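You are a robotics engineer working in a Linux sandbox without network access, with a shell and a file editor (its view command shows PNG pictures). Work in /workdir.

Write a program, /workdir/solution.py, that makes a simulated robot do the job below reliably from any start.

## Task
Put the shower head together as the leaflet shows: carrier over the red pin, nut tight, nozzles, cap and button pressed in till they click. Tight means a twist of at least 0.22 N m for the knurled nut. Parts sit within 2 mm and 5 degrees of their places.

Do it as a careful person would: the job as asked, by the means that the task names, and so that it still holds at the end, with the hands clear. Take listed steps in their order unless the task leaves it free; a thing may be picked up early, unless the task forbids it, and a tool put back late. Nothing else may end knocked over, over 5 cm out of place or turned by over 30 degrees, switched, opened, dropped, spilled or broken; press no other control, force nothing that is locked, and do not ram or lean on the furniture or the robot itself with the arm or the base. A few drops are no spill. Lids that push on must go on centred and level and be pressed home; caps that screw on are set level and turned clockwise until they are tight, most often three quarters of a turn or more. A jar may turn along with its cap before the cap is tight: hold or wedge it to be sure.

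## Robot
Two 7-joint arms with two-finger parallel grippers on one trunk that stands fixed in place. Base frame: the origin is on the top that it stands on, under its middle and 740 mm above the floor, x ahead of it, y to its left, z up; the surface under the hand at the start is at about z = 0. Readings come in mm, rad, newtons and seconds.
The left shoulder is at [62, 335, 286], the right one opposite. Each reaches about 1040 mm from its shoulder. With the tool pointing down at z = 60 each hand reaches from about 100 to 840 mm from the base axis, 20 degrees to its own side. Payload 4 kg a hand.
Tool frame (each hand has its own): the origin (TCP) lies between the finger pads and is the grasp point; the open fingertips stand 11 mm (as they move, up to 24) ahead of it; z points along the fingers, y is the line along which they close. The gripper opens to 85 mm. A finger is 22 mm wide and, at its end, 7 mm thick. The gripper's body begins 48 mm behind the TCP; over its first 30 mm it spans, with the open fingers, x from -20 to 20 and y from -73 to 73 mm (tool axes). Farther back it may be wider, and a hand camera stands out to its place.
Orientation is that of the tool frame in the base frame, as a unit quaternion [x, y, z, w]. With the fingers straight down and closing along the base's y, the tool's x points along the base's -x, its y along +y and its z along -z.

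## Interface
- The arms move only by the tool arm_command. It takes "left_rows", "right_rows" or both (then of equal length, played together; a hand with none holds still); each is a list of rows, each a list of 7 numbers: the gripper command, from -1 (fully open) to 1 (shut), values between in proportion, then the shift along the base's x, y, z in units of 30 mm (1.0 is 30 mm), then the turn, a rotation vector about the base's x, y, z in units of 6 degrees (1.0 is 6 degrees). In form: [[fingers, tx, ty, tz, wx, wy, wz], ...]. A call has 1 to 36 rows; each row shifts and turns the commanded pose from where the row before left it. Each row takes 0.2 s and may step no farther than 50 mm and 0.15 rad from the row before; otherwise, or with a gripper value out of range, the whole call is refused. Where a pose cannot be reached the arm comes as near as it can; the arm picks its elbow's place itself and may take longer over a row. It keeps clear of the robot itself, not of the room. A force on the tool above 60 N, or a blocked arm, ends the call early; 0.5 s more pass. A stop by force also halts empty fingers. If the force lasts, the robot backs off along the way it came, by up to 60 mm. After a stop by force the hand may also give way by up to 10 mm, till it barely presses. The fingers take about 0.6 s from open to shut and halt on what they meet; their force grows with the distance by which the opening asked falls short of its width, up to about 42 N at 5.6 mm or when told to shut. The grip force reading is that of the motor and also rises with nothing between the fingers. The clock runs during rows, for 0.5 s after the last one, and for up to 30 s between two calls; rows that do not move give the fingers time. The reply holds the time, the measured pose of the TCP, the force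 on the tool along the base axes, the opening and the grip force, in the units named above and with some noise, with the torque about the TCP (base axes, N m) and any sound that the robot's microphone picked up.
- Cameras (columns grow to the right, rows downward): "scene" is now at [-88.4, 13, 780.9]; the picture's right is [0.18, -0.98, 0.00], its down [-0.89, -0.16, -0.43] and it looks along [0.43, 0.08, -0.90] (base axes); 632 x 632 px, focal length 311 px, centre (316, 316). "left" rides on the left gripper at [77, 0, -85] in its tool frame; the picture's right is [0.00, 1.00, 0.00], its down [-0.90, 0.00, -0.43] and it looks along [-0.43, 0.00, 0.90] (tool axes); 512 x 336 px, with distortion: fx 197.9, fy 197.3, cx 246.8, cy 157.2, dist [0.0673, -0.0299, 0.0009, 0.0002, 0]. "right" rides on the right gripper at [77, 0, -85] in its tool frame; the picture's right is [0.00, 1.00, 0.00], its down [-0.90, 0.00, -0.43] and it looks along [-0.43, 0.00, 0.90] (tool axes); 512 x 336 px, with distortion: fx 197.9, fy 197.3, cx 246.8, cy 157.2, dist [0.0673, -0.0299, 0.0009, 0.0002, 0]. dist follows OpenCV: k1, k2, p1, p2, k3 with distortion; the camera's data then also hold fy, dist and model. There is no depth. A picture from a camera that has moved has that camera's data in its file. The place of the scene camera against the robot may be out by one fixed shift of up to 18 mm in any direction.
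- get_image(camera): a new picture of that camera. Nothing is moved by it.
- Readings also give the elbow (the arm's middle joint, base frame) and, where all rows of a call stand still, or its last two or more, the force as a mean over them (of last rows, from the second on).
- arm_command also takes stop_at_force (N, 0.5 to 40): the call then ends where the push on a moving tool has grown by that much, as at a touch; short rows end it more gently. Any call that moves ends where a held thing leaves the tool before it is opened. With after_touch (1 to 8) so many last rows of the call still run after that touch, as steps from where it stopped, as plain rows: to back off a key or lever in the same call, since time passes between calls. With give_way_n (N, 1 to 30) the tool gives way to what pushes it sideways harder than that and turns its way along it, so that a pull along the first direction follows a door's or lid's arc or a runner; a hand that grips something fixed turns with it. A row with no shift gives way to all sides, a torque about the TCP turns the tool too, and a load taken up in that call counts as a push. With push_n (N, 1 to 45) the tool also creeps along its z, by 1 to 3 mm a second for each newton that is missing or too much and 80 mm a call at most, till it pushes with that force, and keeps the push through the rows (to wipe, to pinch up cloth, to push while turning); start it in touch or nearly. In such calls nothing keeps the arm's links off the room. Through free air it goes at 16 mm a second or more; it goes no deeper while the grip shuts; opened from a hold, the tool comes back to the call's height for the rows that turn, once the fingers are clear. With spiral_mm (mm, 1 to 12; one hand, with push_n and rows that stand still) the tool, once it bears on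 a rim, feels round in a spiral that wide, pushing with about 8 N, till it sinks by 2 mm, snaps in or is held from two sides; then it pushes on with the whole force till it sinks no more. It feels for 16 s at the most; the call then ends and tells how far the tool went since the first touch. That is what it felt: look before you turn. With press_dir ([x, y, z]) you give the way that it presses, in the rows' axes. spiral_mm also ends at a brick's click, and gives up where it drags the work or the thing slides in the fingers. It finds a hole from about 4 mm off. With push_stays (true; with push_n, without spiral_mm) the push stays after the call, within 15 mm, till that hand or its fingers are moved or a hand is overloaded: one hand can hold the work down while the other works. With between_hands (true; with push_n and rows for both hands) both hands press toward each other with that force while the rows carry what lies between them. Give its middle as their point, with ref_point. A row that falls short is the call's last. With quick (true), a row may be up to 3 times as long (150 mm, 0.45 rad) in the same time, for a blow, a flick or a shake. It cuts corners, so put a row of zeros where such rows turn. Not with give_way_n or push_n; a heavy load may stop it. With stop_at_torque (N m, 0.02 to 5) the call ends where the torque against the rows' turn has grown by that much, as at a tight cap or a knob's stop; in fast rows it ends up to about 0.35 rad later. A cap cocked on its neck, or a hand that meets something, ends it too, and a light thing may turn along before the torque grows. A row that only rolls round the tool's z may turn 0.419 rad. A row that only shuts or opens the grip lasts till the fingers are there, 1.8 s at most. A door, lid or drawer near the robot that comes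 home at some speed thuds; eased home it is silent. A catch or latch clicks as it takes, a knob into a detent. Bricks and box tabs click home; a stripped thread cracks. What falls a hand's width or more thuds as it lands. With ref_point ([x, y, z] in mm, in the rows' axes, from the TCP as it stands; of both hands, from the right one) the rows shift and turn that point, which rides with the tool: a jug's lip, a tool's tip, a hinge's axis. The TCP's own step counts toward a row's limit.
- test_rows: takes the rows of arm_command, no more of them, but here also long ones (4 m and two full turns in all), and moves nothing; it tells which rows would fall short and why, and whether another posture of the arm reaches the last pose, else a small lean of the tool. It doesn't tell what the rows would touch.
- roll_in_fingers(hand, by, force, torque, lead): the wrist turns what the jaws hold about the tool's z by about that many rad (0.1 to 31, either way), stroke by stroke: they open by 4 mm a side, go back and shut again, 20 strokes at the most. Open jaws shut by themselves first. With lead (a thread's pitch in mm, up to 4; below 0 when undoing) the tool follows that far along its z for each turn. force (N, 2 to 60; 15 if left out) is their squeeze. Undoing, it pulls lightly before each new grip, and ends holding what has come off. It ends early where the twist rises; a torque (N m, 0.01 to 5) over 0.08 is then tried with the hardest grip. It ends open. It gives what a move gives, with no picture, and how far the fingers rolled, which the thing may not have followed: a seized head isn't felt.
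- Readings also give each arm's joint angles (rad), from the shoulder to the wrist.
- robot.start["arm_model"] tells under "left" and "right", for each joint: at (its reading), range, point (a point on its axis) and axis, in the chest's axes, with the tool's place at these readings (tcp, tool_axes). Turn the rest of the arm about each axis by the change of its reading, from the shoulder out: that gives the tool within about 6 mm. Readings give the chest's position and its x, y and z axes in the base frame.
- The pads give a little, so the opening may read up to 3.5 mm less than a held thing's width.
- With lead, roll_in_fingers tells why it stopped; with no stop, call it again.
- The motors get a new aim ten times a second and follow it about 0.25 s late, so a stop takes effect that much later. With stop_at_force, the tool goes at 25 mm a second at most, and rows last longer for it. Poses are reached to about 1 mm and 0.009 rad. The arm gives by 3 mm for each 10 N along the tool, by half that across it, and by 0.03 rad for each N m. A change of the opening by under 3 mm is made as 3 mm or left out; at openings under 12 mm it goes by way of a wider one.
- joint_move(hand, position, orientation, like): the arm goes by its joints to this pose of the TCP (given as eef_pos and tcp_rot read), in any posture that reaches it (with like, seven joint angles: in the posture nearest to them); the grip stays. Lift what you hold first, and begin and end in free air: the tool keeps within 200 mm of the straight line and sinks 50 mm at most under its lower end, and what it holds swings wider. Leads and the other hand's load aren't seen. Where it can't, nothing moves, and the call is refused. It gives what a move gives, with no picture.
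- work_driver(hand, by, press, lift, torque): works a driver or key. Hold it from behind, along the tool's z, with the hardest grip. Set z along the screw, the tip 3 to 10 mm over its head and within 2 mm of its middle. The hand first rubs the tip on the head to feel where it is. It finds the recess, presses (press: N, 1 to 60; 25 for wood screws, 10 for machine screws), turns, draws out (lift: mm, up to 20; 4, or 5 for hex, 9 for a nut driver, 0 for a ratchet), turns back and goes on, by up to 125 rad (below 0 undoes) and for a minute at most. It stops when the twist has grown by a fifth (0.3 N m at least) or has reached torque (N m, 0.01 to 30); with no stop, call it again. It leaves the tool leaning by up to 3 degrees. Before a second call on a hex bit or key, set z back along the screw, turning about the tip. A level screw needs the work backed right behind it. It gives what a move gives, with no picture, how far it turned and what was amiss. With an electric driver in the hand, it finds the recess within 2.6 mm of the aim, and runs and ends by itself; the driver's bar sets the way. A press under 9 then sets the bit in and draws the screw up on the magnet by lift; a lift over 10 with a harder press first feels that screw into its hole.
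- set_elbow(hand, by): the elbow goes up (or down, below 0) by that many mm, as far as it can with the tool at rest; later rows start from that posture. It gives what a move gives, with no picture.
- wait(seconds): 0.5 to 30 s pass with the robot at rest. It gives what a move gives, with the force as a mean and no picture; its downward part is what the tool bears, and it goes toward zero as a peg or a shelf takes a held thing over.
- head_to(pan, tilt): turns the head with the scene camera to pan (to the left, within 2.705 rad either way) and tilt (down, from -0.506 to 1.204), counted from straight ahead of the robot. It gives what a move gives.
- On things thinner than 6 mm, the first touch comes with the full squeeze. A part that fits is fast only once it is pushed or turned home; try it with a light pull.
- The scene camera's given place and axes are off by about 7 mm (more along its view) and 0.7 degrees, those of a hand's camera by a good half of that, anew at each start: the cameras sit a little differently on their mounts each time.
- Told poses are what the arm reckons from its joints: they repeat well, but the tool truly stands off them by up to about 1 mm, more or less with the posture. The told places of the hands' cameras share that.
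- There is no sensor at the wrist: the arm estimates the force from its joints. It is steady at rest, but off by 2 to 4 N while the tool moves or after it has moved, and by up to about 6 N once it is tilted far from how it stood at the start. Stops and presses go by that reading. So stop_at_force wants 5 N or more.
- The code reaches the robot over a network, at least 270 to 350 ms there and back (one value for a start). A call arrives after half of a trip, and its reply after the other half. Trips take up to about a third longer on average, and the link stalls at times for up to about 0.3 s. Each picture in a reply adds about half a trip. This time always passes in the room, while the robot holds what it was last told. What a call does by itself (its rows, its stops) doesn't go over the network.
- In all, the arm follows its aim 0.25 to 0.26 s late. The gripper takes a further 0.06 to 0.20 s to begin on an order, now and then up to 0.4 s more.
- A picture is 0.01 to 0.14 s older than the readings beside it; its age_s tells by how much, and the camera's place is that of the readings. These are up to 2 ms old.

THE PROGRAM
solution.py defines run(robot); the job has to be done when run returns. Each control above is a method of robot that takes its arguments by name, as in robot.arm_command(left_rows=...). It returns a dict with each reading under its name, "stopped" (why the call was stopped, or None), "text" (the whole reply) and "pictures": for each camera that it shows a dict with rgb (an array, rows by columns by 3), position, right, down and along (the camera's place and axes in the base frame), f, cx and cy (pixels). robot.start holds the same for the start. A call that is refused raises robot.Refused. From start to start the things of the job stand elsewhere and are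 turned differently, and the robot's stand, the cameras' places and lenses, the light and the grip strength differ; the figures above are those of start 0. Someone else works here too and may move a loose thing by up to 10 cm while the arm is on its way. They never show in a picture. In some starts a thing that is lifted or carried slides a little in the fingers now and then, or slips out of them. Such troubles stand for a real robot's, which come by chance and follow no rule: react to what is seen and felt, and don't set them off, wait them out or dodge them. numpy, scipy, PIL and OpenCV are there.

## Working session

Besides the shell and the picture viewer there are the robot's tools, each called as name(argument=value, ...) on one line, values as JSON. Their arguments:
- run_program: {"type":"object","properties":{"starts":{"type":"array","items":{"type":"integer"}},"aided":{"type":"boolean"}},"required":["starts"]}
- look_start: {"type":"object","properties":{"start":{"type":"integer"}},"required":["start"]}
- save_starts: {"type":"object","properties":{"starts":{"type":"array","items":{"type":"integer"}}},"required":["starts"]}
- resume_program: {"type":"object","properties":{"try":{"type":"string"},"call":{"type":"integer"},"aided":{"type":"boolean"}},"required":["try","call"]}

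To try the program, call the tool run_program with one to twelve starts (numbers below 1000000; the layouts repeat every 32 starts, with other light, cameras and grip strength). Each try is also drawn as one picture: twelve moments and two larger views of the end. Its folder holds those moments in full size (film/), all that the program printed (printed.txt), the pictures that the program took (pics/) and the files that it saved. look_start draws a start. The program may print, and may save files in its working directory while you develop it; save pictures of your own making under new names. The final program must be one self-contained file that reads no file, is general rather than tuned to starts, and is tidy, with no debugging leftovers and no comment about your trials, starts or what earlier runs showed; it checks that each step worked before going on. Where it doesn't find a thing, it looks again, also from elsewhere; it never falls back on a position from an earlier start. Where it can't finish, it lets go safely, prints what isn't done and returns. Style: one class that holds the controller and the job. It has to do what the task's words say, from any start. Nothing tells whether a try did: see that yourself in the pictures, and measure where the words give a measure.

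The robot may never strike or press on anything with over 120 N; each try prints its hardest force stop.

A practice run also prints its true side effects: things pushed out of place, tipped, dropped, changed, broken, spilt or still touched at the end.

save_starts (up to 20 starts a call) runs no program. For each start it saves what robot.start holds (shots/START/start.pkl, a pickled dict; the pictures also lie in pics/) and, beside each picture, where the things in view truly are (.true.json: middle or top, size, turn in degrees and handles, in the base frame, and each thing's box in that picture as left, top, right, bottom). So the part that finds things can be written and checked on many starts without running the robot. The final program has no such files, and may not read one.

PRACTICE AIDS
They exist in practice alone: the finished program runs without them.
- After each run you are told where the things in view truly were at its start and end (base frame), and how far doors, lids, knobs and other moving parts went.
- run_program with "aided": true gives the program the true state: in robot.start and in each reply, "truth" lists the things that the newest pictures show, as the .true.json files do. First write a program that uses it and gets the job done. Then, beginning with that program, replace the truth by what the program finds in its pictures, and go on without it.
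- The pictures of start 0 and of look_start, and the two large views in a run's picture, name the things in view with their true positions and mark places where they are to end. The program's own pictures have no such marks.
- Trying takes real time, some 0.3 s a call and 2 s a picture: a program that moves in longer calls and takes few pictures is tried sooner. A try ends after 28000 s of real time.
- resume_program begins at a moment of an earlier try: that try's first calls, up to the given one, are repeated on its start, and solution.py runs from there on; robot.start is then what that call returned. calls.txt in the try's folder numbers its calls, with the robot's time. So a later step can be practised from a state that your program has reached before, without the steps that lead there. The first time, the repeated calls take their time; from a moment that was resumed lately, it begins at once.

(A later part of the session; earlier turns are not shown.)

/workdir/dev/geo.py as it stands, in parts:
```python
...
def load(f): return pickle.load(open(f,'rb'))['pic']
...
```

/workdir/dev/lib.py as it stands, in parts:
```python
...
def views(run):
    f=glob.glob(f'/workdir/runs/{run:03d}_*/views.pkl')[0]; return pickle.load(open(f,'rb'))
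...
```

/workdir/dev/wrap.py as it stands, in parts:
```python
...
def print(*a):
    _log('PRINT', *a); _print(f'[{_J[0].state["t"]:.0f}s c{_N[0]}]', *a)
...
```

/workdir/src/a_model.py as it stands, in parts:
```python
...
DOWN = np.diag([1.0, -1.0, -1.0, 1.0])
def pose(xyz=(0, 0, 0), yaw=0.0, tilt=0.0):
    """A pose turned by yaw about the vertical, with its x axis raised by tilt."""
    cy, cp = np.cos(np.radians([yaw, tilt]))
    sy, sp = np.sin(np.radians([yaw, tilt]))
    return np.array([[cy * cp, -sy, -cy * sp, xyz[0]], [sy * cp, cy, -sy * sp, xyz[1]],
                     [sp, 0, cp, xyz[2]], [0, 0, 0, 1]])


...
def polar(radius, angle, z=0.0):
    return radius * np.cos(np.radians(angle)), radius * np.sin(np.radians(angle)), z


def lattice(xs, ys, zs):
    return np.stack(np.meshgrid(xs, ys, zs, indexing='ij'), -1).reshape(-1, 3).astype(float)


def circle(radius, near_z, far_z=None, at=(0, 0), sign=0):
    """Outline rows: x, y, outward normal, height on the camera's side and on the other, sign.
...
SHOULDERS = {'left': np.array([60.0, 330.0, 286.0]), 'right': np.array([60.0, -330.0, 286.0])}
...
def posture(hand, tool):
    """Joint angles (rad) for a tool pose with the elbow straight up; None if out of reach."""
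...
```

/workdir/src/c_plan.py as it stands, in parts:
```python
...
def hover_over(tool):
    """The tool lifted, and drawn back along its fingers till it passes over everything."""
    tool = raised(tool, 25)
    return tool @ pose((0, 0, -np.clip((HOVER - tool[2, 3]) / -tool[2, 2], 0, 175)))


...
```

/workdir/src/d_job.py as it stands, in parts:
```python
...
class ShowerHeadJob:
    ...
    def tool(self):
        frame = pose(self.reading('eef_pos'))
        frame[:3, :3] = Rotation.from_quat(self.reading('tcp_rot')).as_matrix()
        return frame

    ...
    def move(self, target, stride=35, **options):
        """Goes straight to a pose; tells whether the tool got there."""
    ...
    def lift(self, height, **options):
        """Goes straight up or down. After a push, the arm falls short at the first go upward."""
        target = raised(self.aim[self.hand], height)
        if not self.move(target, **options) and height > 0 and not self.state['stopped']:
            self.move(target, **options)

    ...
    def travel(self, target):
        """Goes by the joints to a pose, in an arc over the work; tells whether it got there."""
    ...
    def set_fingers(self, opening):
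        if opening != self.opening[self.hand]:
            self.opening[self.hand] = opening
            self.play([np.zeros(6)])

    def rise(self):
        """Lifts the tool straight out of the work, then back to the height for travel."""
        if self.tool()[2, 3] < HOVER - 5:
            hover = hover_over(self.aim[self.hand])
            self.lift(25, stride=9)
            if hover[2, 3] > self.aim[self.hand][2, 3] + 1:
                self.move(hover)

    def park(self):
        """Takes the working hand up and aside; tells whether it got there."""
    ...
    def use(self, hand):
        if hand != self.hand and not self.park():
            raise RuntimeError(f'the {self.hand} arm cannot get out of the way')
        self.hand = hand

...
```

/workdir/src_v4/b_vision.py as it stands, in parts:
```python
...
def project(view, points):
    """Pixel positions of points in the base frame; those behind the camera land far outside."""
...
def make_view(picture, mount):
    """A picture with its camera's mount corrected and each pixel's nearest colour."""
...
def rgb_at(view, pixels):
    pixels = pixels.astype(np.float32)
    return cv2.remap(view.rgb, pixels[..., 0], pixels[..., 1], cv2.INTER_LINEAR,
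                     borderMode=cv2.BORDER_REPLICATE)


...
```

View /workdir/dev/base26.png

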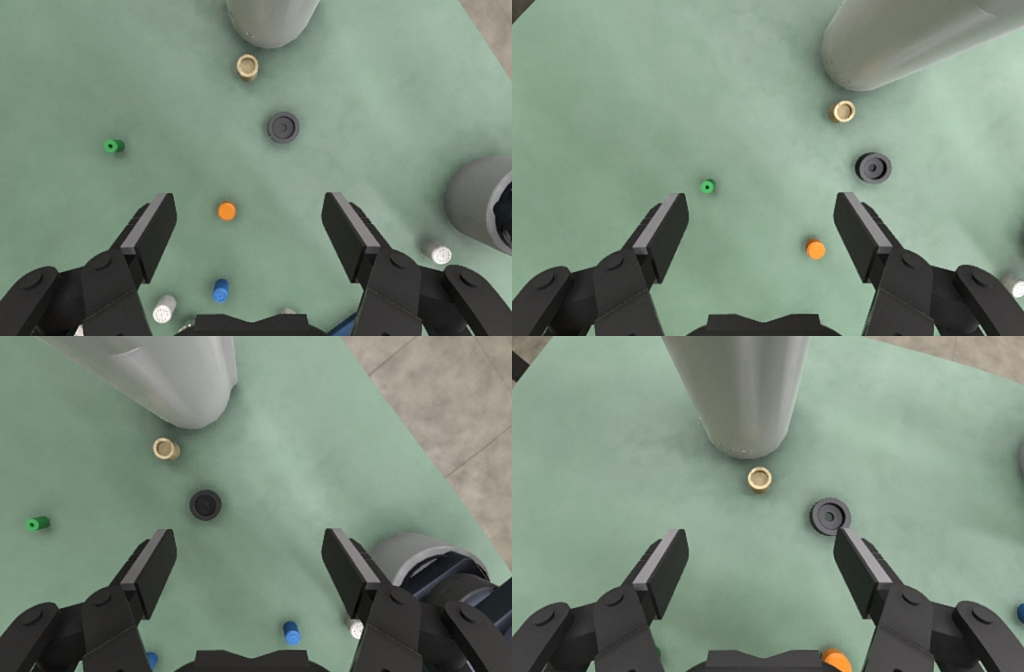

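```bash
cd /workdir && grep -E "^do_step|PRINT|stop_at_force': 14|STOP|heard|REFUSED" runs/050_start26/log.txt | sed -n '/do_step rain/,/do_step jet/p' | cut -c1-170 | head -30; python3 - <<'EOF'
import pickle,glob,numpy as np
P=[]
for f in sorted(glob.glob('shots/*/start.pkl')):
    s=pickle.load(open(f,'rb')); m=s['arm_model']
    c=np.array(s['chest position'])
    def first(h):
        j=m[h]; j=j['joints'][0] if isinstance(j,dict) and 'joints' in j else j
        return np.array(j['point'])
    try: P.append(np.r_[c,first('left'),first('right')])
    except Exception as e: print(m['left'] if 1 else 0); break
P=np.array(P); print(len(P),P.min(0),P.max(0))
EOF
```

```text
do_step rain nozzle
  c176 340s r arm_c {'stop_at_force': 14} [276.7 -27.4  32.6  45.2   0. ] F [2 3 2] w 35.2    err [ 0.  -0.5  0.2]
  c184 354s r arm_c {'push_n': 25} [299.9 121.5  81.9 119.9   0.2] F [-2 -2 24] w 21.6   ['heard: snap']
do_step rain nozzle
  c196 377s r arm_c {'stop_at_force': 14} [91.4 10.6 29.7 15.2 22.2] F [0 1 1] w 35.2    err [ 0.4 -0.1 -0.1]
  c214 408s r arm_c {'stop_at_force': 14} [ 86.2 161.3  32.3 150.2   0.1] F [2 3 1] w 34.5    err [ 0.2 -0.1 -0.1]
  c218 415s r joint  [158.7 147.4 135.  106.    0.2] F [1 4 1] w 0.0 q [ 1.3  0.6 -0.1  1.6  0.   0.9  0.5] STOP stopped (right hand): the held thing left the tool; the c
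PRINT rain nozzle: it slipped out of the fingers
  c253 482s l arm_c {'stop_at_force': 14} [141.5  88.6  28.8 -89.8  30. ] F [-1 -2  0] w 34.8    err [ 0.3  0.8 -0.4]
  c286 562s l arm_c {'stop_at_force': 14} [  85.9 -110.9   27.8    3.3    8. ] F [ 1  0 -1] w 35.6    err [ 0.1 -0.  -0.2]
  c321 628s l arm_c {'stop_at_force': 14} [229.8 -80.   28.4 172.4  15. ] F [-1  1 -1] w 34.8    err [ 0.1  0.1 -0.5]
  c357 700s l arm_c {'stop_at_force': 14} [  87.8 -109.8   32.3 -135.1    0.1] F [ 0 -1 -1] w 35.6    err [-0.2 -0.5 -0.1]
  c365 712s l arm_c {'push_n': 25} [ 229.9  120.1   81.4 -119.9    0.1] F [-3  4 26] w 21.6   ['heard: snap']
do_step rain nozzle
  c391 761s l arm_c {'stop_at_force': 14} [ 380.6 -137.7   32.4  -75.1    0.2] F [-1 -1 -1] w 35.6    err [-0.1  0.1 -0. ]
  c399 776s l arm_c {'push_n': 25} [265.2  59.8  81.8  -0.1   0.3] F [-4  5 25] w 22.0   ['heard: snap']
do_step jet nozzle
{'at': [0.39567, 0.40858, -0.31538, 1.13918, 0.12357, 1.61164, 2.45934], 'range': [[-3.05433, 3.05433], [-2.19911, 2.19911], [-3.05433, 3.05433], [0.03491, 2.53073], [-3.05433, 3.05433], [-2.04204, 2.04204], [-3.05433, 3.05433]], 'point': [[60.0, 330.0, -128.3], [62.1, 335.0, 0.0], [141.7, 308.6, 193.1], [214.8, 271.5, 387.0], [372.5, 135.4, 396.3], [454.6, 68.6, 400.6], [454.5, 68.5, 233.2]], 'axis': [[0.0, 0.0, -1.0], [0.3854, 0.9227, 0.0], [0.3666, -0.1531, 0.9177], [0.6291, 0.7675, -0.1232], [0.776, -0.6294, 0.0409], [0.63, 0.7766, 0.0], [0.0, 0.0, -1.0]], 'slides': [False, False, False, False, False, False, False], 'tcp': [454.5, 68.5, 91.1], 'tool_axes': [[-1.0, -0.0007, 0.0], [-0.0007, 1.0, 0.0], [0.0, 0.0, -1.0]]}Traceback (most recent call last):
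  File "<stdin>", line 11, in <module>
    return umr_minimum(a, axis, None, out, keepdims, initial, where)
ValueError: zero-size array to reduction operation minimum which has no identity
```

```bash
cd /workdir && cat > dev/t_foot.py <<'EOF'
import sys,json,glob,pickle,cv2,numpy as np
src=''.join(open(f'/workdir/src/{n}').read() for n in ('a_model.py','b_vision.py','c_plan.py')); exec(src)
V=pickle.load(open('runs/050_start26/views.pkl','rb'))
mount=[v['mount'] for v in V if v['cam']=='left'][-1]
tiles=[]
def tile(view,c):
    st=np.arange(-110,110,0.6); pts=lattice(c[0]+st[::-1],c[1]+st[::-1],0).reshape(len(st),len(st),3)
    im=(rgb_at(view,project(view,pts))*255).astype(np.uint8)[...,::-1].copy()
    for r in (46,56,68): cv2.circle(im,(len(st)//2,len(st)//2),int(r/0.6),(0,0,255),1)
    return im
for n,c in (('065',(60,-330)),('071',(60,-330)),('062',(0,0))):
    j=json.load(open(f'runs/047_start26/pics/{n}_left.json')); j['rgb']=cv2.imread(f'runs/047_start26/pics/{n}_left.png')[...,::-1]
    j={k:v for k,v in j.items()}
    if 'f' not in j: print(j.keys())
    tiles.append(tile(make_view(j,mount),c))
cv2.imwrite('dev/foot.png',np.hstack(tiles))
P=np.array([np.r_[s['chest position'],s['arm_model']['left']['point'][0],s['arm_model']['right']['point'][0]] for s in (pickle.load(open(f,'rb')) for f in glob.glob('shots/*/start.pkl'))]); print(len(P),P.min(0),P.max(0))
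EOF
python3 dev/t_foot.py
cat > dev/x_foot.py <<'EOF'

def MAIN(job):
    for job.hand in SHOULDERS:
        job.aim[job.hand] = job.tool(); job.lift(max(380 - job.tool()[2, 3], 0))
    for job.hand in SHOULDERS: job.park()
    for hand, foot, direction, tilt in (('left', (60, -330), 32, 46), ('left', (60, -330), 60, 38), ('right', (60, -330), 32, 46), ('right', (60, -330), 0, 54),
                                  ('left', (0, 0), 10, 46), ('left', (0, 0), 60, 38), ('left', (0, 0), 90, 30)):
        job.use(hand); job.set_fingers(35)
        def at(r): return pose((*(np.array(foot) + polar(r, direction)[:2]), 40), direction + 180, tilt) @ DOWN @ pose((11, 0, -24))
        if not job.travel(hover_over(at(110))):
            print(hand, foot, direction, tilt, 'no travel', posture(hand, at(110))); continue
        job.move(at(110)); res = []
        for r in (90, 80, 72, 66, 60, 54):
            way = at(r)[:3, 3] - at(110)[:3, 3]; fingers = 1 - 70 / 85
            out = job.robot.test_rows(**{f'{hand}_rows': [[fingers, *(way / 60).tolist(), 0, 0, 0]] * 2})
            res.append((r, out['text'][:110] if r in (90, 54) or 'short' in out['text'] else 'ok'))
        print(hand, foot, direction, tilt, res)
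        job.rise()
    job.park()
EOF
dev/build.sh dev/x_foot.py
```

```text
76 [-2.000e-01 -2.000e-01  2.856e+02  6.000e+01  3.300e+02 -1.283e+02
  6.000e+01 -3.300e+02 -1.283e+02] [ 2.000e-01  3.000e-01  2.861e+02  6.000e+01  3.300e+02 -1.283e+02
  6.000e+01 -3.300e+02 -1.283e+02]
```

run_program(starts=[15], aided=true)

```text
start 15: the program ran to its end; ended at 77 s after 38 calls; force stops 0; side effects: none; picture: runs/051_start15/film.png
truly, at the start (base frame, mm): water filter middle [489.0, 172.0, 10.0], turned 165.0 degrees; flow limiter middle [392.0, 159.0, 7.0], turned -108.0 degrees; sealing ring middle [824.0, 7.0, 15.0], turned 177.0 degrees; nozzle carrier middle [757.0, 206.0, 11.0], turned -48.0 degrees; spray face middle [1022.0, 114.0, 14.0], turned 61.0 degrees; rain nozzle middle [586.0, 152.0, 9.0], turned -154.0 degrees; jet nozzle middle [202.0, -13.0, 9.0], turned 164.0 degrees; rain nozzle middle [314.0, 136.0, 9.0], turned -173.0 degrees; jet nozzle middle [276.0, -20.0, 9.0], turned -156.0 degrees; rain nozzle middle [667.0, -182.0, 9.0], turned 177.0 degrees; jet nozzle middle [297.0, 183.0, 9.0], turned 21.0 degrees; knurled nut middle [395.0, -55.0, 6.0], turned 4.0 degrees; trim cap middle [468.0, -5.0, 7.0], turned -2.0 degrees; mode button middle [446.0, 103.0, 8.0], turned -133.0 degrees; leaflet middle [551.0, -340.0, 133.0], turned 174.0 degrees
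truly, at the end (base frame, mm): water filter middle [489.0, 172.0, 10.0], turned 165.0 degrees; flow limiter middle [392.0, 159.0, 7.0], turned -108.0 degrees; sealing ring middle [824.0, 7.0, 15.0], turned 177.0 degrees; nozzle carrier middle [757.0, 206.0, 11.0], turned -48.0 degrees; spray face middle [1022.0, 114.0, 14.0], turned 61.0 degrees; rain nozzle middle [586.0, 152.0, 9.0], turned -154.0 degrees; jet nozzle middle [202.0, -13.0, 9.0], turned 164.0 degrees; rain nozzle middle [314.0, 136.0, 9.0], turned -173.0 degrees; jet nozzle middle [276.0, -20.0, 9.0], turned -156.0 degrees; rain nozzle middle [667.0, -182.0, 9.0], turned 177.0 degrees; jet nozzle middle [297.0, 183.0, 9.0], turned 21.0 degrees; knurled nut middle [395.0, -55.0, 6.0], turned 4.0 degrees; trim cap middle [468.0, -5.0, 7.0], turned -2.0 degrees; mode button middle [446.0, 103.0, 8.0], turned -133.0 degrees
[29s c13] left (60, -330) 32 46 [(90, 'every row is in reach'), (80, 'ok'), (72, 'ok'), (66, "left hand would fall short: row 2 (row 2: the arm would meet the robot's body; short by 6.0 mm and 0.0 rad; no"), (60, "left hand would fall short: row 2 (row 2: the arm would meet the robot's body; short by 11.0 mm and 0.0 rad; n"), (54, "left hand would fall short: row 2 (row 2: the arm would meet the robot's body; short by 16.0 mm and 0.0 rad; n")]
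[39s c23] left (60, -330) 60 38 [(90, 'every row is in reach'), (80, 'ok'), (72, 'ok'), (66, "left hand would fall short: row 2 (row 2: the arm would meet the robot's body; short by 5.0 mm and 0.0 rad; no"), (60, "left hand would fall short: row 2 (row 2: the arm would meet the robot's body; short by 11.0 mm and 0.0 rad; n"), (54, "left hand would fall short: row 2 (row 2: the arm would meet the robot's body; short by 17.0 mm and 0.0 rad; n")]
[53s c27] right (60, -330) 32 46 no travel None
[53s c27] right (60, -330) 0 54 no travel None
[63s c35] left (0, 0) 10 46 [(90, 'every row is in reach'), (80, 'ok'), (72, 'ok'), (66, 'ok'), (60, 'ok'), (54, "left hand would fall short: row 2 (row 2: the arm would meet the robot's body; short by 4.0 mm and 0.0 rad; no")]
[68s c37] left (0, 0) 60 38 no travel None
[68s c37] left (0, 0) 90 30 no travel None
sim 77s calls 38 pics 0 cpu 0s
```

```bash
cd /workdir && wc -l src/*.py && cat dev/build.sh && grep -n "ROBOT_BLOCKS" src/*.py
```

```text
  378 src/a_model.py
  432 src/b_vision.py
  105 src/c_plan.py
  718 src/d_job.py
 1633 total
#!/bin/bash
# build.sh [final | extra.py]
cd /workdir
cat src/a_model.py src/b_vision.py src/c_plan.py src/d_job.py > solution.py
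if [ "$1" != final ]; then
  printf '\n\nEXTRA_TRACE = ()\nALWAYS_MARK = True\ndef MAIN(job): job.run()\n' >> solution.py
  [ -n "$1" ] && cat $1 >> solution.py
  cat dev/wrap.py >> solution.py
fi
python3 -c "import ast;ast.parse(open('solution.py').read())"; python3 -m pyflakes solution.py 2>/dev/null | head
src/a_model.py:376:ROBOT_BLOCKS = [block(pose(), x, y, 900, radius=radius)
src/d_job.py:189:                if clearance(thing.pose[None, :3, 3], self.fixtures + ROBOT_BLOCKS) > 0
src/d_job.py:343:        return sum(map(part_blocks, things), self.fixtures + self.ring_rest + ROBOT_BLOCKS)
src/d_job.py:352:        blocks = leaflet_blocks(self.leaflet) + ROBOT_BLOCKS
```

```bash
cd /workdir && cat src/a_model.py src/c_plan.py
```

```text
"""Puts the shower head together in the order of its leaflet.

Lengths are in mm and angles in degrees. A pose is a 4x4 matrix. A part's own frame lies in the
middle of its underside; the body's frame lies on the table under the stud, x along the handle.
"""
from collections import namedtuple
from functools import lru_cache
from itertools import product

import cv2
import numpy as np
from numpy.linalg import inv, norm
from scipy.ndimage import gaussian_filter1d
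from scipy.optimize import least_squares
from scipy.spatial.transform import Rotation

# ---------------------------------------------------------------------------------- geometry

DOWN = np.diag([1.0, -1.0, -1.0, 1.0])


def pose(xyz=(0, 0, 0), yaw=0.0, tilt=0.0):
    """A pose turned by yaw about the vertical, with its x axis raised by tilt."""
    cy, cp = np.cos(np.radians([yaw, tilt]))
    sy, sp = np.sin(np.radians([yaw, tilt]))
    return np.array([[cy * cp, -sy, -cy * sp, xyz[0]], [sy * cp, cy, -sy * sp, xyz[1]],
                     [sp, 0, cp, xyz[2]], [0, 0, 0, 1]])


def nudge(change):
    """The pose for a shift and a rotation vector, given as six numbers."""
    result = pose(change[:3])
    result[:3, :3] = Rotation.from_rotvec(change[3:6], degrees=True).as_matrix()
    return result


def raised(frame, height):
    return pose((0, 0, height)) @ frame


def transform(frame, points):
    return np.asarray(points, float) @ frame[:3, :3].T + frame[:3, 3]


def yaw_of(frame):
    return np.degrees(np.arctan2(frame[1, 0], frame[0, 0]))


def tilt_of(frame):
    return np.degrees(np.arccos(np.clip(frame[2, 2], -1, 1)))


def turn_between(first, second):
    return Rotation.from_matrix(second[:3, :3] @ first[:3, :3].T).as_rotvec(degrees=True)


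def distance(first, second):
    """How far apart two poses are, seen from above."""
    return norm(first[:2, 3] - second[:2, 3])


def polar(radius, angle, z=0.0):
    return radius * np.cos(np.radians(angle)), radius * np.sin(np.radians(angle)), z


def lattice(xs, ys, zs):
    return np.stack(np.meshgrid(xs, ys, zs, indexing='ij'), -1).reshape(-1, 3).astype(float)


def circle(radius, near_z, far_z=None, at=(0, 0), sign=0):
    """Outline rows: x, y, outward normal, height on the camera's side and on the other, sign.

    The sign is 1 where the picture is brighter outside the line, -1 where darker, else 0.
    """
    angles = np.linspace(0, 2 * np.pi, int(12 + 1.2 * radius), endpoint=False)
    normals = np.stack([np.cos(angles), np.sin(angles)], 1)
    rest = np.tile([near_z, near_z if far_z is None else far_z, sign], (len(angles), 1))
    return np.hstack([at[:2] + radius * normals, normals, rest])


def loop(radius, z):
    """Points on a level circle."""
    return circle(radius, z)[:, [0, 1, 4]]


def square(half, z):
    sides = ((1, 0), (0, 1), (-1, 0), (0, -1))
    return np.array([[half * nx - s * ny, half * ny + s * nx, nx, ny, z, z, 0]
                     for nx, ny in sides for s in np.linspace(-0.9, 0.9, 18) * half])


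def block(frame, x, y, top, half=(0, 0), radius=0, bore=-1e3):
    """An obstacle that stands on the table: a box with rounded sides, a cylinder or a tube."""
    return [*transform(frame, (x, y, 0))[:2], np.radians(yaw_of(frame)), *half, radius, bore, top]


def gaps(points, blocks):
    """For each obstacle and each point, the gap between them; below 0 if the point is inside."""
    x, y, yaw, half_x, half_y, radius, bore, top = np.array(blocks).T[:, :, None]
    dx, dy = points[:, 0] - x, points[:, 1] - y
    along = np.abs(dx * np.cos(yaw) + dy * np.sin(yaw)) - half_x
    across = np.abs(dy * np.cos(yaw) - dx * np.sin(yaw)) - half_y
    beside = np.hypot(along.clip(0), across.clip(0)) + np.maximum(along, across).clip(None, 0)
    return np.maximum(np.maximum(beside - radius, bore - beside), points[:, 2] - top)


def clearance(points, blocks):
    return gaps(points, blocks).min()


def floor_under(points, blocks):
    """The height of the table, or of the highest obstacle, at each point."""
    return np.max((gaps(points * (1, 1, 0), blocks) < 0) * np.array(blocks)[:, -1:], axis=0)


# ---------------------------------------------------------------------------------- the robot

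SHOULDERS = {'left': np.array([60.0, 330.0, 286.0]), 'right': np.array([60.0, -330.0, 286.0])}
UPPER_ARM, FOREARM, HAND_LENGTH = 420.8, 314.3, 309.5
FULL_OPENING = 85.0
FINGER_HALF_WIDTH = 11.0


def posture(hand, tool):
    """Joint angles (rad) for a tool pose with the elbow straight up; None if out of reach."""
    side = 1 if hand == 'left' else -1
    wrist = tool[:3, 3] - HAND_LENGTH * tool[:3, 2] - SHOULDERS[hand]
    span, azimuth = norm(wrist), np.arctan2(wrist[1], wrist[0])
    if not 265 < span < 724:
        return None
    elbow = np.arccos((span ** 2 - UPPER_ARM ** 2 - FOREARM ** 2) / (2 * UPPER_ARM * FOREARM))
    lift = np.arccos(wrist[2] / span) - np.arctan2(FOREARM * np.sin(elbow),
                                                   UPPER_ARM + FOREARM * np.cos(elbow))
    forearm = Rotation.from_euler('ZY', [azimuth, lift + elbow]).as_matrix()
    rest = forearm.T @ tool[:3, :3] @ np.diag([-1.0, -1.0, 1.0])
    twist, bend, roll = Rotation.from_matrix(rest).as_euler('ZYZ')
    if abs(twist) > np.pi / 2:
        twist, bend, roll = twist - np.sign(twist) * np.pi, -bend, roll - np.sign(roll) * np.pi
    if not -1.6 < side * azimuth < 2.0 or abs(bend) > 1.95 or abs(roll) > 2.8:
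        return None
    return np.array([-side * azimuth, lift, 0, elbow, side * twist, bend, side * roll])


def tool_at(hand, angles):
    """The tool pose for some joint angles (rad)."""
    side = 1 if hand == 'left' else -1
    azimuth, lift, swivel, elbow, twist, bend, roll = np.degrees(angles)
    return (pose(SHOULDERS[hand], -side * azimuth, -lift)
            @ pose((0, 0, UPPER_ARM), side * swivel, -elbow)
            @ pose((0, 0, FOREARM), side * twist, -bend)
            @ pose((0, 0, HAND_LENGTH), side * roll + 180))


def summit(start, goal, rise):
    """The posture halfway between two others, raised at the shoulder by rise (rad)."""
    return (start + goal) / 2 - (0, rise, 0, 0, 0, 0, 0)


def rise_between(hand, start, goal, points, blocks):
    """The rise that a joint move needs halfway, so that the tool's points clear the obstacles."""
    def room(angles):
        return gaps(transform(tool_at(hand, angles), points), blocks).min(1)

    needed = np.minimum(room(start), room(goal)).clip(None, 25) - 6
    lacks = {}
    for rise in (0, 0.12, 0.25, 0.4):
        way = np.linspace([start, goal], summit(start, goal, rise), 12).reshape(-1, 7)
        lacks[rise] = max(np.max(needed - room(angles)) for angles in way)
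        if lacks[rise] < 0:
            break
    return min(lacks, key=lacks.get)


def heading(hand, point):
    """The direction from a hand's shoulder to a point."""
    away = point - SHOULDERS[hand]
    return np.degrees(np.arctan2(away[1], away[0]))


def pose_cost(hand, way, points, blocks):
    """How awkward the first of some tool poses is; infinite if the arm cannot take them all."""
    postures = []
    for tool in way:
        postures.append(posture(hand, tool))
        if postures[-1] is None:
            return np.inf
    points = np.vstack([transform(tool, points) for tool in way])
    room = gaps(points, blocks).min(1)
    if min(room.min(), points[:, 2].min()) < 0.8:
        return np.inf
    inward, _, _, elbow, twist, _, roll = postures[0]
    return (3 * np.sum((12 - room).clip(0)) + abs(roll) + 4 * abs(twist)
            + 20 * max(0.7 - elbow, 0) + 20 * max(inward - 1.3, 0))


def fingertip(opening):
    """How far the fingertips stand ahead of the TCP; they swing forward as they close."""
    return np.sqrt(56.8 ** 2 - (opening / 2 - 5.5) ** 2) - 32.1


def finger_sections(opening):
    """Cross-sections of a finger, from its tip back: z, half width, inner y and outer y."""
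    tip, inner = fingertip(opening), opening / 2
    return [(tip, 11, inner, inner + 7), (tip - 5, 11, inner, inner + 8),
            (tip - 8, 11, inner, inner + 13), (tip - 26, 11, inner, inner + 14),
            (tip - 36, 19, inner, inner + 28), (-48, 20, min(inner, 12), min(inner + 56, 73)),
            (-78, 20, 0, 73)]


@lru_cache
def hand_points(opening):
    """Points on the fingers, the camera and the wrist, in the tool frame."""
    fingers = [lattice(np.linspace(-half, half, 5), (-outer, -inner, inner, outer), z)
               for z, half, inner, outer in finger_sections(opening)]
    camera = lattice((50, 100), (-48, 0, 48), (-125, -70))
    wrist = [polar(47, angle, z) for angle in range(0, 360, 30) for z in range(-330, -70, 50)]
    return np.vstack(fingers + [camera, wrist])


# ---------------------------------------------------------------------------------- the parts

# A pixel's colour is (log green/red, log green/blue, log brightness), less that of the table.
COLOURS = {'table': (0, 0, 0), 'shade': (0, 0, -0.7), 'green': (0.29, 0.23, -0.1),
           'blue': (0.18, -0.42, -0.2), 'orange': (-0.6, 0.5, 0), 'red': (-0.7, 0, -0.4),
           'wood': (-0.45, 0.25, -0.2), 'tan': (-0.25, 0.1, 0.25), 'white': (-0.17, -0.14, 0.55),
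           'beige': (-0.2, -0.06, 0.05), 'grey': (-0.16, -0.17, -0.25),
           'black': (-0.17, -0.14, -1.0)}
LABELS = {colour: label for label, colour in enumerate(COLOURS)}
HIDDEN = len(COLOURS)
TABLE, METAL = 'table shade', 'white beige grey black'

RAIN_POCKETS = [polar(40, angle) for angle in (30, 150, 270)]
JET_POCKETS = [polar(40, angle) for angle in (90, 210, 330)]
INLET, BUTTON_HOLE, PIN = (33.7, 0), (119, 0), (-49.2, 0)
PIN_HOLE = circle(4, 8.8, at=PIN, sign=1)


def pockets(rain_radius, jet_radius, z):
    return np.vstack([circle(rain_radius, z, at=at, sign=1) for at in RAIN_POCKETS]
                     + [circle(jet_radius, z, at=at, sign=1) for at in JET_POCKETS])


# band: the radii and height of the top's coloured area; rim and holes: outlines;
# hubs: discs (radius, z) that hide what lies behind them; width: between the fingers;
# grip: the least, the usual and the greatest height of the fingertips in a grip;
# profile: the circles (radius, z) that bound a part that is no plain cylinder
Part = namedtuple('Part', 'radius height colour band rim width grip holes hubs profile',
                  defaults=((), (), ()))
PARTS = {
    'filter': Part(11, 20, 'tan', (0, 10.5, 20), circle(11, 0, 20), 22, (3, 12, 16)),
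    'limiter': Part(7.3, 14, 'green', (3, 7, 14), circle(7.3, 0, 14), 14.6, (3, 7.5, 10.5)),
    'ring': Part(64.5, 6, 'red', (59, 64, 5),
                 np.vstack([circle(64.5, 1, 5), circle(58.5, 5, 1)]), 6, (-2, -0.5, 2.5)),
    'carrier': Part(63.5, 21, 'grey black', (53, 63, 8.8), circle(63.5, 0, 8.8), 19, (11, 11, 15),
                    pockets(11.7, 9.7, 8.8), [(10.5, 21)], [(63.5, 0), (63.5, 8.8)]),
    'rain nozzle': Part(11, 17, 'white', (0, 10.5, 17), circle(11, 0, 17), 22, (3, 8, 13)),
    'jet nozzle': Part(8.8, 17, 'blue', (0, 8.5, 17), circle(8.8, 0, 17), 17.6, (3, 8, 13)),
    'spray face': Part(68.5, 28.3, 'white', (54, 68, 19.6), circle(68.5, 0, 19.6), 35.4,
                       (21, 21, 24), pockets(11.85, 9.8, 19.6), [(19, 28.3)],
                       [(68.5, 0), (68.5, 19.6)]),
    'nut': Part(18, 11.7, 'black grey', (7, 17.5, 11.7), circle(17.8, 0, 11.7), 35.5, (3, 3, 8.5)),
    'cap': Part(15, 14, 'beige grey black tan', (0, 13, 14), circle(13, 14), 30, (3, 5, 9),
                profile=[(11.8, 0), (15, 6.5), (15, 12.5), (13.5, 14)]),
    'button': Part(10.5, 15.3, 'orange wood', (0, 10, 14), circle(10.5, 7, 13), 21, (3, 5, 9.5),
                   profile=[(7.9, 0), (10.5, 4.5), (10.5, 15), (9, 15.3)]),
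}
DISCS = ('ring', 'carrier', 'spray face')
# The radii between which a top shows a recess or holes, and how uneven they make it look in a
# blurred picture; the underside of such a part is plain.
MARKS = {'filter': (5, 9, 0.25), 'rain nozzle': (5, 8.5, 0.035), 'jet nozzle': (3.5, 6.6, 0.032),
         'nut': (8, 14.5, 0.45)}
PLAIN = 0.016
# The tilts at which a part can lie on a level surface and be told from each other by its shape.
LIES = {'cap': (0, 54, 90, 180), 'button': (0, 66, 90, 180), **dict.fromkeys(DISCS, (0,))}
RING_WALL, REST_HEIGHT, COLLAR_TOP = 61.5, 12.0, 46.0

BODY_OUTLINE = np.vstack(
    [circle(54, 46, sign=1), circle(58, 46), square(80, 6.7), circle(11.55, 25.5, at=INLET, sign=1)]
    + [circle(3.7, 9.5, at=at, sign=-1) for at in product((-68, 68), repeat=2)])


@lru_cache
def hull_points(name):
    """Points round a part, counted from its middle."""
    part = PARTS[name]
    profile = part.profile or [(part.radius, 0), (part.radius, part.height)]
    return np.array([polar(radius, angle, z - part.height / 2) for radius, z in profile
                     for angle in range(0, 360, 10 if name in DISCS else 24)])


def outer_points(name):
    """Points round a part in its own frame."""
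    return hull_points(name) + (0, 0, PARTS[name].height / 2)


def lying(name, centre, yaw, tilt):
    """The pose of a part that has its middle at centre."""
    return pose(centre, yaw, tilt) @ pose((0, 0, -PARTS[name].height / 2))


def turned_over(thing):
    return thing._replace(pose=thing.pose @ pose((0, 0, PARTS[thing.name].height), 0, 180))


def middle_of(thing):
    return transform(thing.pose, (0, 0, PARTS[thing.name].height / 2))


def underside(name, frame):
    """The height of a part's lowest point."""
    return transform(frame, outer_points(name))[:, 2].min()


def on_table(name, spot, yaw, tilt):
    """The pose of a part that touches the table, with its middle over a spot."""
    frame = lying(name, spot, yaw, tilt)
    return raised(frame, -underside(name, frame))


def body_pattern():
    """Where the blue plate, the metal and the bare table show round the body."""
    plate = lattice(np.arange(-75, 76, 10), np.arange(-75, 76, 10), 6.7)
    plate = plate[(norm(plate[:, :2], axis=1) > 84) & (np.abs(plate[:, :2]).min(1) > 25)]
    around = square(88, 0)[:, [0, 1, 4]]
    bowl = loop(56, 46)[::2]
    handle = lattice(np.arange(100, 210, 10), (-8, 8), 37)
    return [(plate, 'blue', 2), (around, TABLE, 1), (bowl, METAL, 1), (handle, METAL, 1)]


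def leaflet_pattern():
    """Where paper and table show; the frame lies in the middle of the sheet's lower edge."""
    across, slope = np.linspace(-200, 200, 21), pose(tilt=63)
    sheet = transform(slope, lattice((15, 60, 150, 280), across, 0))
    ends = transform(slope, lattice(np.arange(10, 290, 30), (-222, 222), 0))
    return [(sheet, METAL, 3), (lattice(-12, across, 0), TABLE, 1), (ends, TABLE, 1)]


def rest_pattern():
    """Where the long bars of the ring's rest, an H of wood, and the table beside them show."""
    along = np.arange(-62, 63, 4)
    return [(lattice((-39, -31, 31, 39), along, REST_HEIGHT), 'wood tan orange', 2),
            (lattice((-43, -27, 27, 43), along, REST_HEIGHT), TABLE, 1)]


def rest_blocks(rest):
    return [block(rest, x, 0, REST_HEIGHT, half=half)
            for x, half in ((-35, (5, 65)), (0, (30, 5)), (35, (5, 65)))]


def body_blocks(body):
    """The plate and its screws, the bowl, its wall, the stud, the pin and the handle."""
    return [block(body, 0, 0, 7, half=(80, 80)),
            *(block(body, *at, 10, radius=5) for at in product((-68, 68), repeat=2)),
            block(body, 0, 0, 26.5, radius=70), block(body, 0, 0, 40, radius=70, bore=54),
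            block(body, 0, 0, COLLAR_TOP, radius=58, bore=54), block(body, 0, 0, 46, radius=8),
            block(body, 0, 0, 73, radius=5), block(body, *PIN, 56, radius=5),
            block(body, 145, 0, 38, half=(80, 16)), block(body, 172, 0, 22, half=(19, 26))]


def part_blocks(thing):
    name, frame, (x, y, _) = thing.name, thing.pose, middle_of(thing)
    points = transform(frame, outer_points(name))
    radius = norm(points[:, :2] - (x, y), axis=1).max()
    bore = 58 if name == 'ring' else -1e3
    return [block(pose(), x, y, points[:, 2].max(), radius=radius, bore=bore),
            *(block(frame, 0, 0, frame[2, 3] + top, radius=hub) for hub, top in PARTS[name].hubs)]


def leaflet_blocks(leaflet):
    """The sloping leaflet, and all that is behind it."""
    return [*(block(leaflet, (195 + front) / 2, 0, 2 * front + 27, half=((195 - front) / 2, 230))
              for front in np.arange(0, 135, 13.5)), block(leaflet, 700, 0, 2000, half=(500, 2000))]


LOOSE_PARTS = block(pose(), 0, 0, 45, radius=3000)
ROBOT_BLOCKS = [block(pose(), x, y, 900, radius=radius)
                for x, y, radius in ((0, 0, 62), (60, 330, 68), (60, -330, 68))]

# ---------------------------------------------------------------------------------- steps and grips

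# place: where the part's underside ends, on the body or on the carrier; yaws: how it may be
# turned there; entry: how far above its place it can first meet a rim; clicks: a push fit
Step = namedtuple('Step', 'name place yaws entry clicks on_carrier', defaults=(False, False))
ANY_YAW = range(0, 360, 15)


def nozzle_step(name, pocket):
    angle = np.degrees(np.arctan2(pocket[1], pocket[0]))
    return Step(name, (*pocket[:2], 3), (angle - 90, angle + 90), 5.8, True, True)


STEPS = [Step('filter', (*INLET, 16), (0, 180), 9.5),
         Step('limiter', (*INLET, 31), (0, 180), 5),
         Step('ring', (0, 0, 40), ANY_YAW, 6),
         Step('carrier', (0, 0, 46), (0,), 27),
         *(nozzle_step('rain nozzle', pocket) for pocket in RAIN_POCKETS),
         *(nozzle_step('jet nozzle', pocket) for pocket in JET_POCKETS),
         Step('spray face', (0, 0, -6), (0, 120, 240), 17, on_carrier=True),
         Step('nut', (0, 0, 68), ANY_YAW, 5),
         Step('cap', (0, 0, 73.7), ANY_YAW, 6.2, True),
         Step('button', (*BUTTON_HOLE, 32.4), ANY_YAW, 5.4, True)]

# The nut is tight at NUT_TORQUE (N m); if it gets there within LEAST_NUT_TURN (rad), it binds.
THREAD_PITCH, NUT_TORQUE, LEAST_NUT_TURN = 1.25, 0.35, 10.0
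# The height of the TCP in travel, and how far a part may have slid down in the fingers unseen.
HOVER, SLIDE = 135.0, 3.5
TILTS = (0, 8, -8, 15, -15, 22, -22, 30, -30, 38, 46, 54, 61, 68)
# The tilts at which a part can be set down, each with a penalty for the work that is then left.
RESTS = {0: 0, 15: 25, -15: 25, 80: 100, -80: 100, 90: 105, -90: 105, 180: 200}

# hold: the part's pose in the tool frame; final: good for setting the part in its place
Grip = namedtuple('Grip', 'tool opening hold final')


def hover_over(tool):
    """The tool lifted, and drawn back along its fingers till it passes over everything."""
    tool = raised(tool, 25)
    return tool @ pose((0, 0, -np.clip((HOVER - tool[2, 3]) / -tool[2, 2], 0, 175)))


def viewpoint(tool):
    """Where the hand looks at a part from: with the camera straight over it, if it is upright."""
    return hover_over(tool) @ pose((0 if tilt_of(tool @ DOWN) > 1 else -60, 0, 0))


def stands(thing):
    """Whether a part is upright on the table, or the ring flat on its rest."""
    heights = (0, REST_HEIGHT) if thing.name == 'ring' else (0,)
    return any(np.allclose(thing.pose[2], (0, 0, 1, z), atol=0.01) for z in heights)


def slant_of(hold):
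    """By how much a held part leans in the plane of the finger pads."""
    return np.degrees(np.arctan2(hold[0, 2], -hold[2, 2]))


def rests_for(name, hold, tilts=(-31, 62)):
    """The ways to set a held part down that keep the tool's tilt within the given range."""
    if name in DISCS:
        return {0: 0}
    return {tilt: penalty for tilt, penalty in RESTS.items()
            if tilts[0] < (slant_of(hold) + tilt + 180) % 360 - 180 < tilts[1]}


def grips_for(thing, tilts, shifts):
    """Grips on a part, each with a penalty, for some tilts of the tool and shifts off the middle.

    A leaning finger holds the part near its lower corner.
    """
    name, part, base, centre = thing.name, PARTS[thing.name], thing.pose, middle_of(thing)
    least, usual, greatest = part.grip
    on_side, upset = 40 < tilt_of(base) < 140, tilt_of(base) > 40
    if upset:
        along_axis = np.degrees(np.arctan2(-base[0, 1], base[1, 1]))
        base = pose((*centre[:2], underside(name, base)), along_axis)
        least = usual = 2.5
        greatest = part.radius + 1.5 if on_side else greatest
    elif name == 'ring' and not stands(thing):
        usual = least
    walls = (-RING_WALL, RING_WALL) if name == 'ring' else (0,)
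    for tilt, yaw, shift, wall in product(tilts, ANY_YAW, shifts, walls):
        corner = FINGER_HALF_WIDTH * np.clip(tilt / 45, -1, 1)
        overhang = (FINGER_HALF_WIDTH - abs(corner)) * np.sin(np.radians(abs(tilt)))
        skew = abs((yaw + 90) % 180 - 90) if on_side else 0
        width = np.hypot(part.width, part.height) if skew else part.width
        lowest = least if tilt else usual
        for height in np.arange(lowest, greatest + 0.1, 1.5 if greatest - lowest < 5 else 3):
            if on_side and skew < 80 and height > part.radius - 2:
                break
            tool = (base @ pose(polar(shift, yaw, height + overhang), yaw, tilt) @ DOWN
                    @ pose((corner, wall, -fingertip(part.width))))
            hold = inv(tool) @ thing.pose
            if not len(part.holes):
                hold = (pose(transform(inv(tool), centre)) @ DOWN
                        @ lying(name, (0, 0, 0), 0, -slant_of(hold)))
            final = stands(thing) and (name == 'ring' or not tilt and not shift)
            penalty = 5 * (height - lowest) + 2 * skew + (
                min(rests_for(name, hold).values(), default=300) + abs(tilt) / 4 if upset
                else abs(tilt) + 28 * bool(tilt))
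            yield penalty, Grip(tool, width + 13, hold, final)
            yield penalty + 12, Grip(tool, width + 6, hold, final)
```

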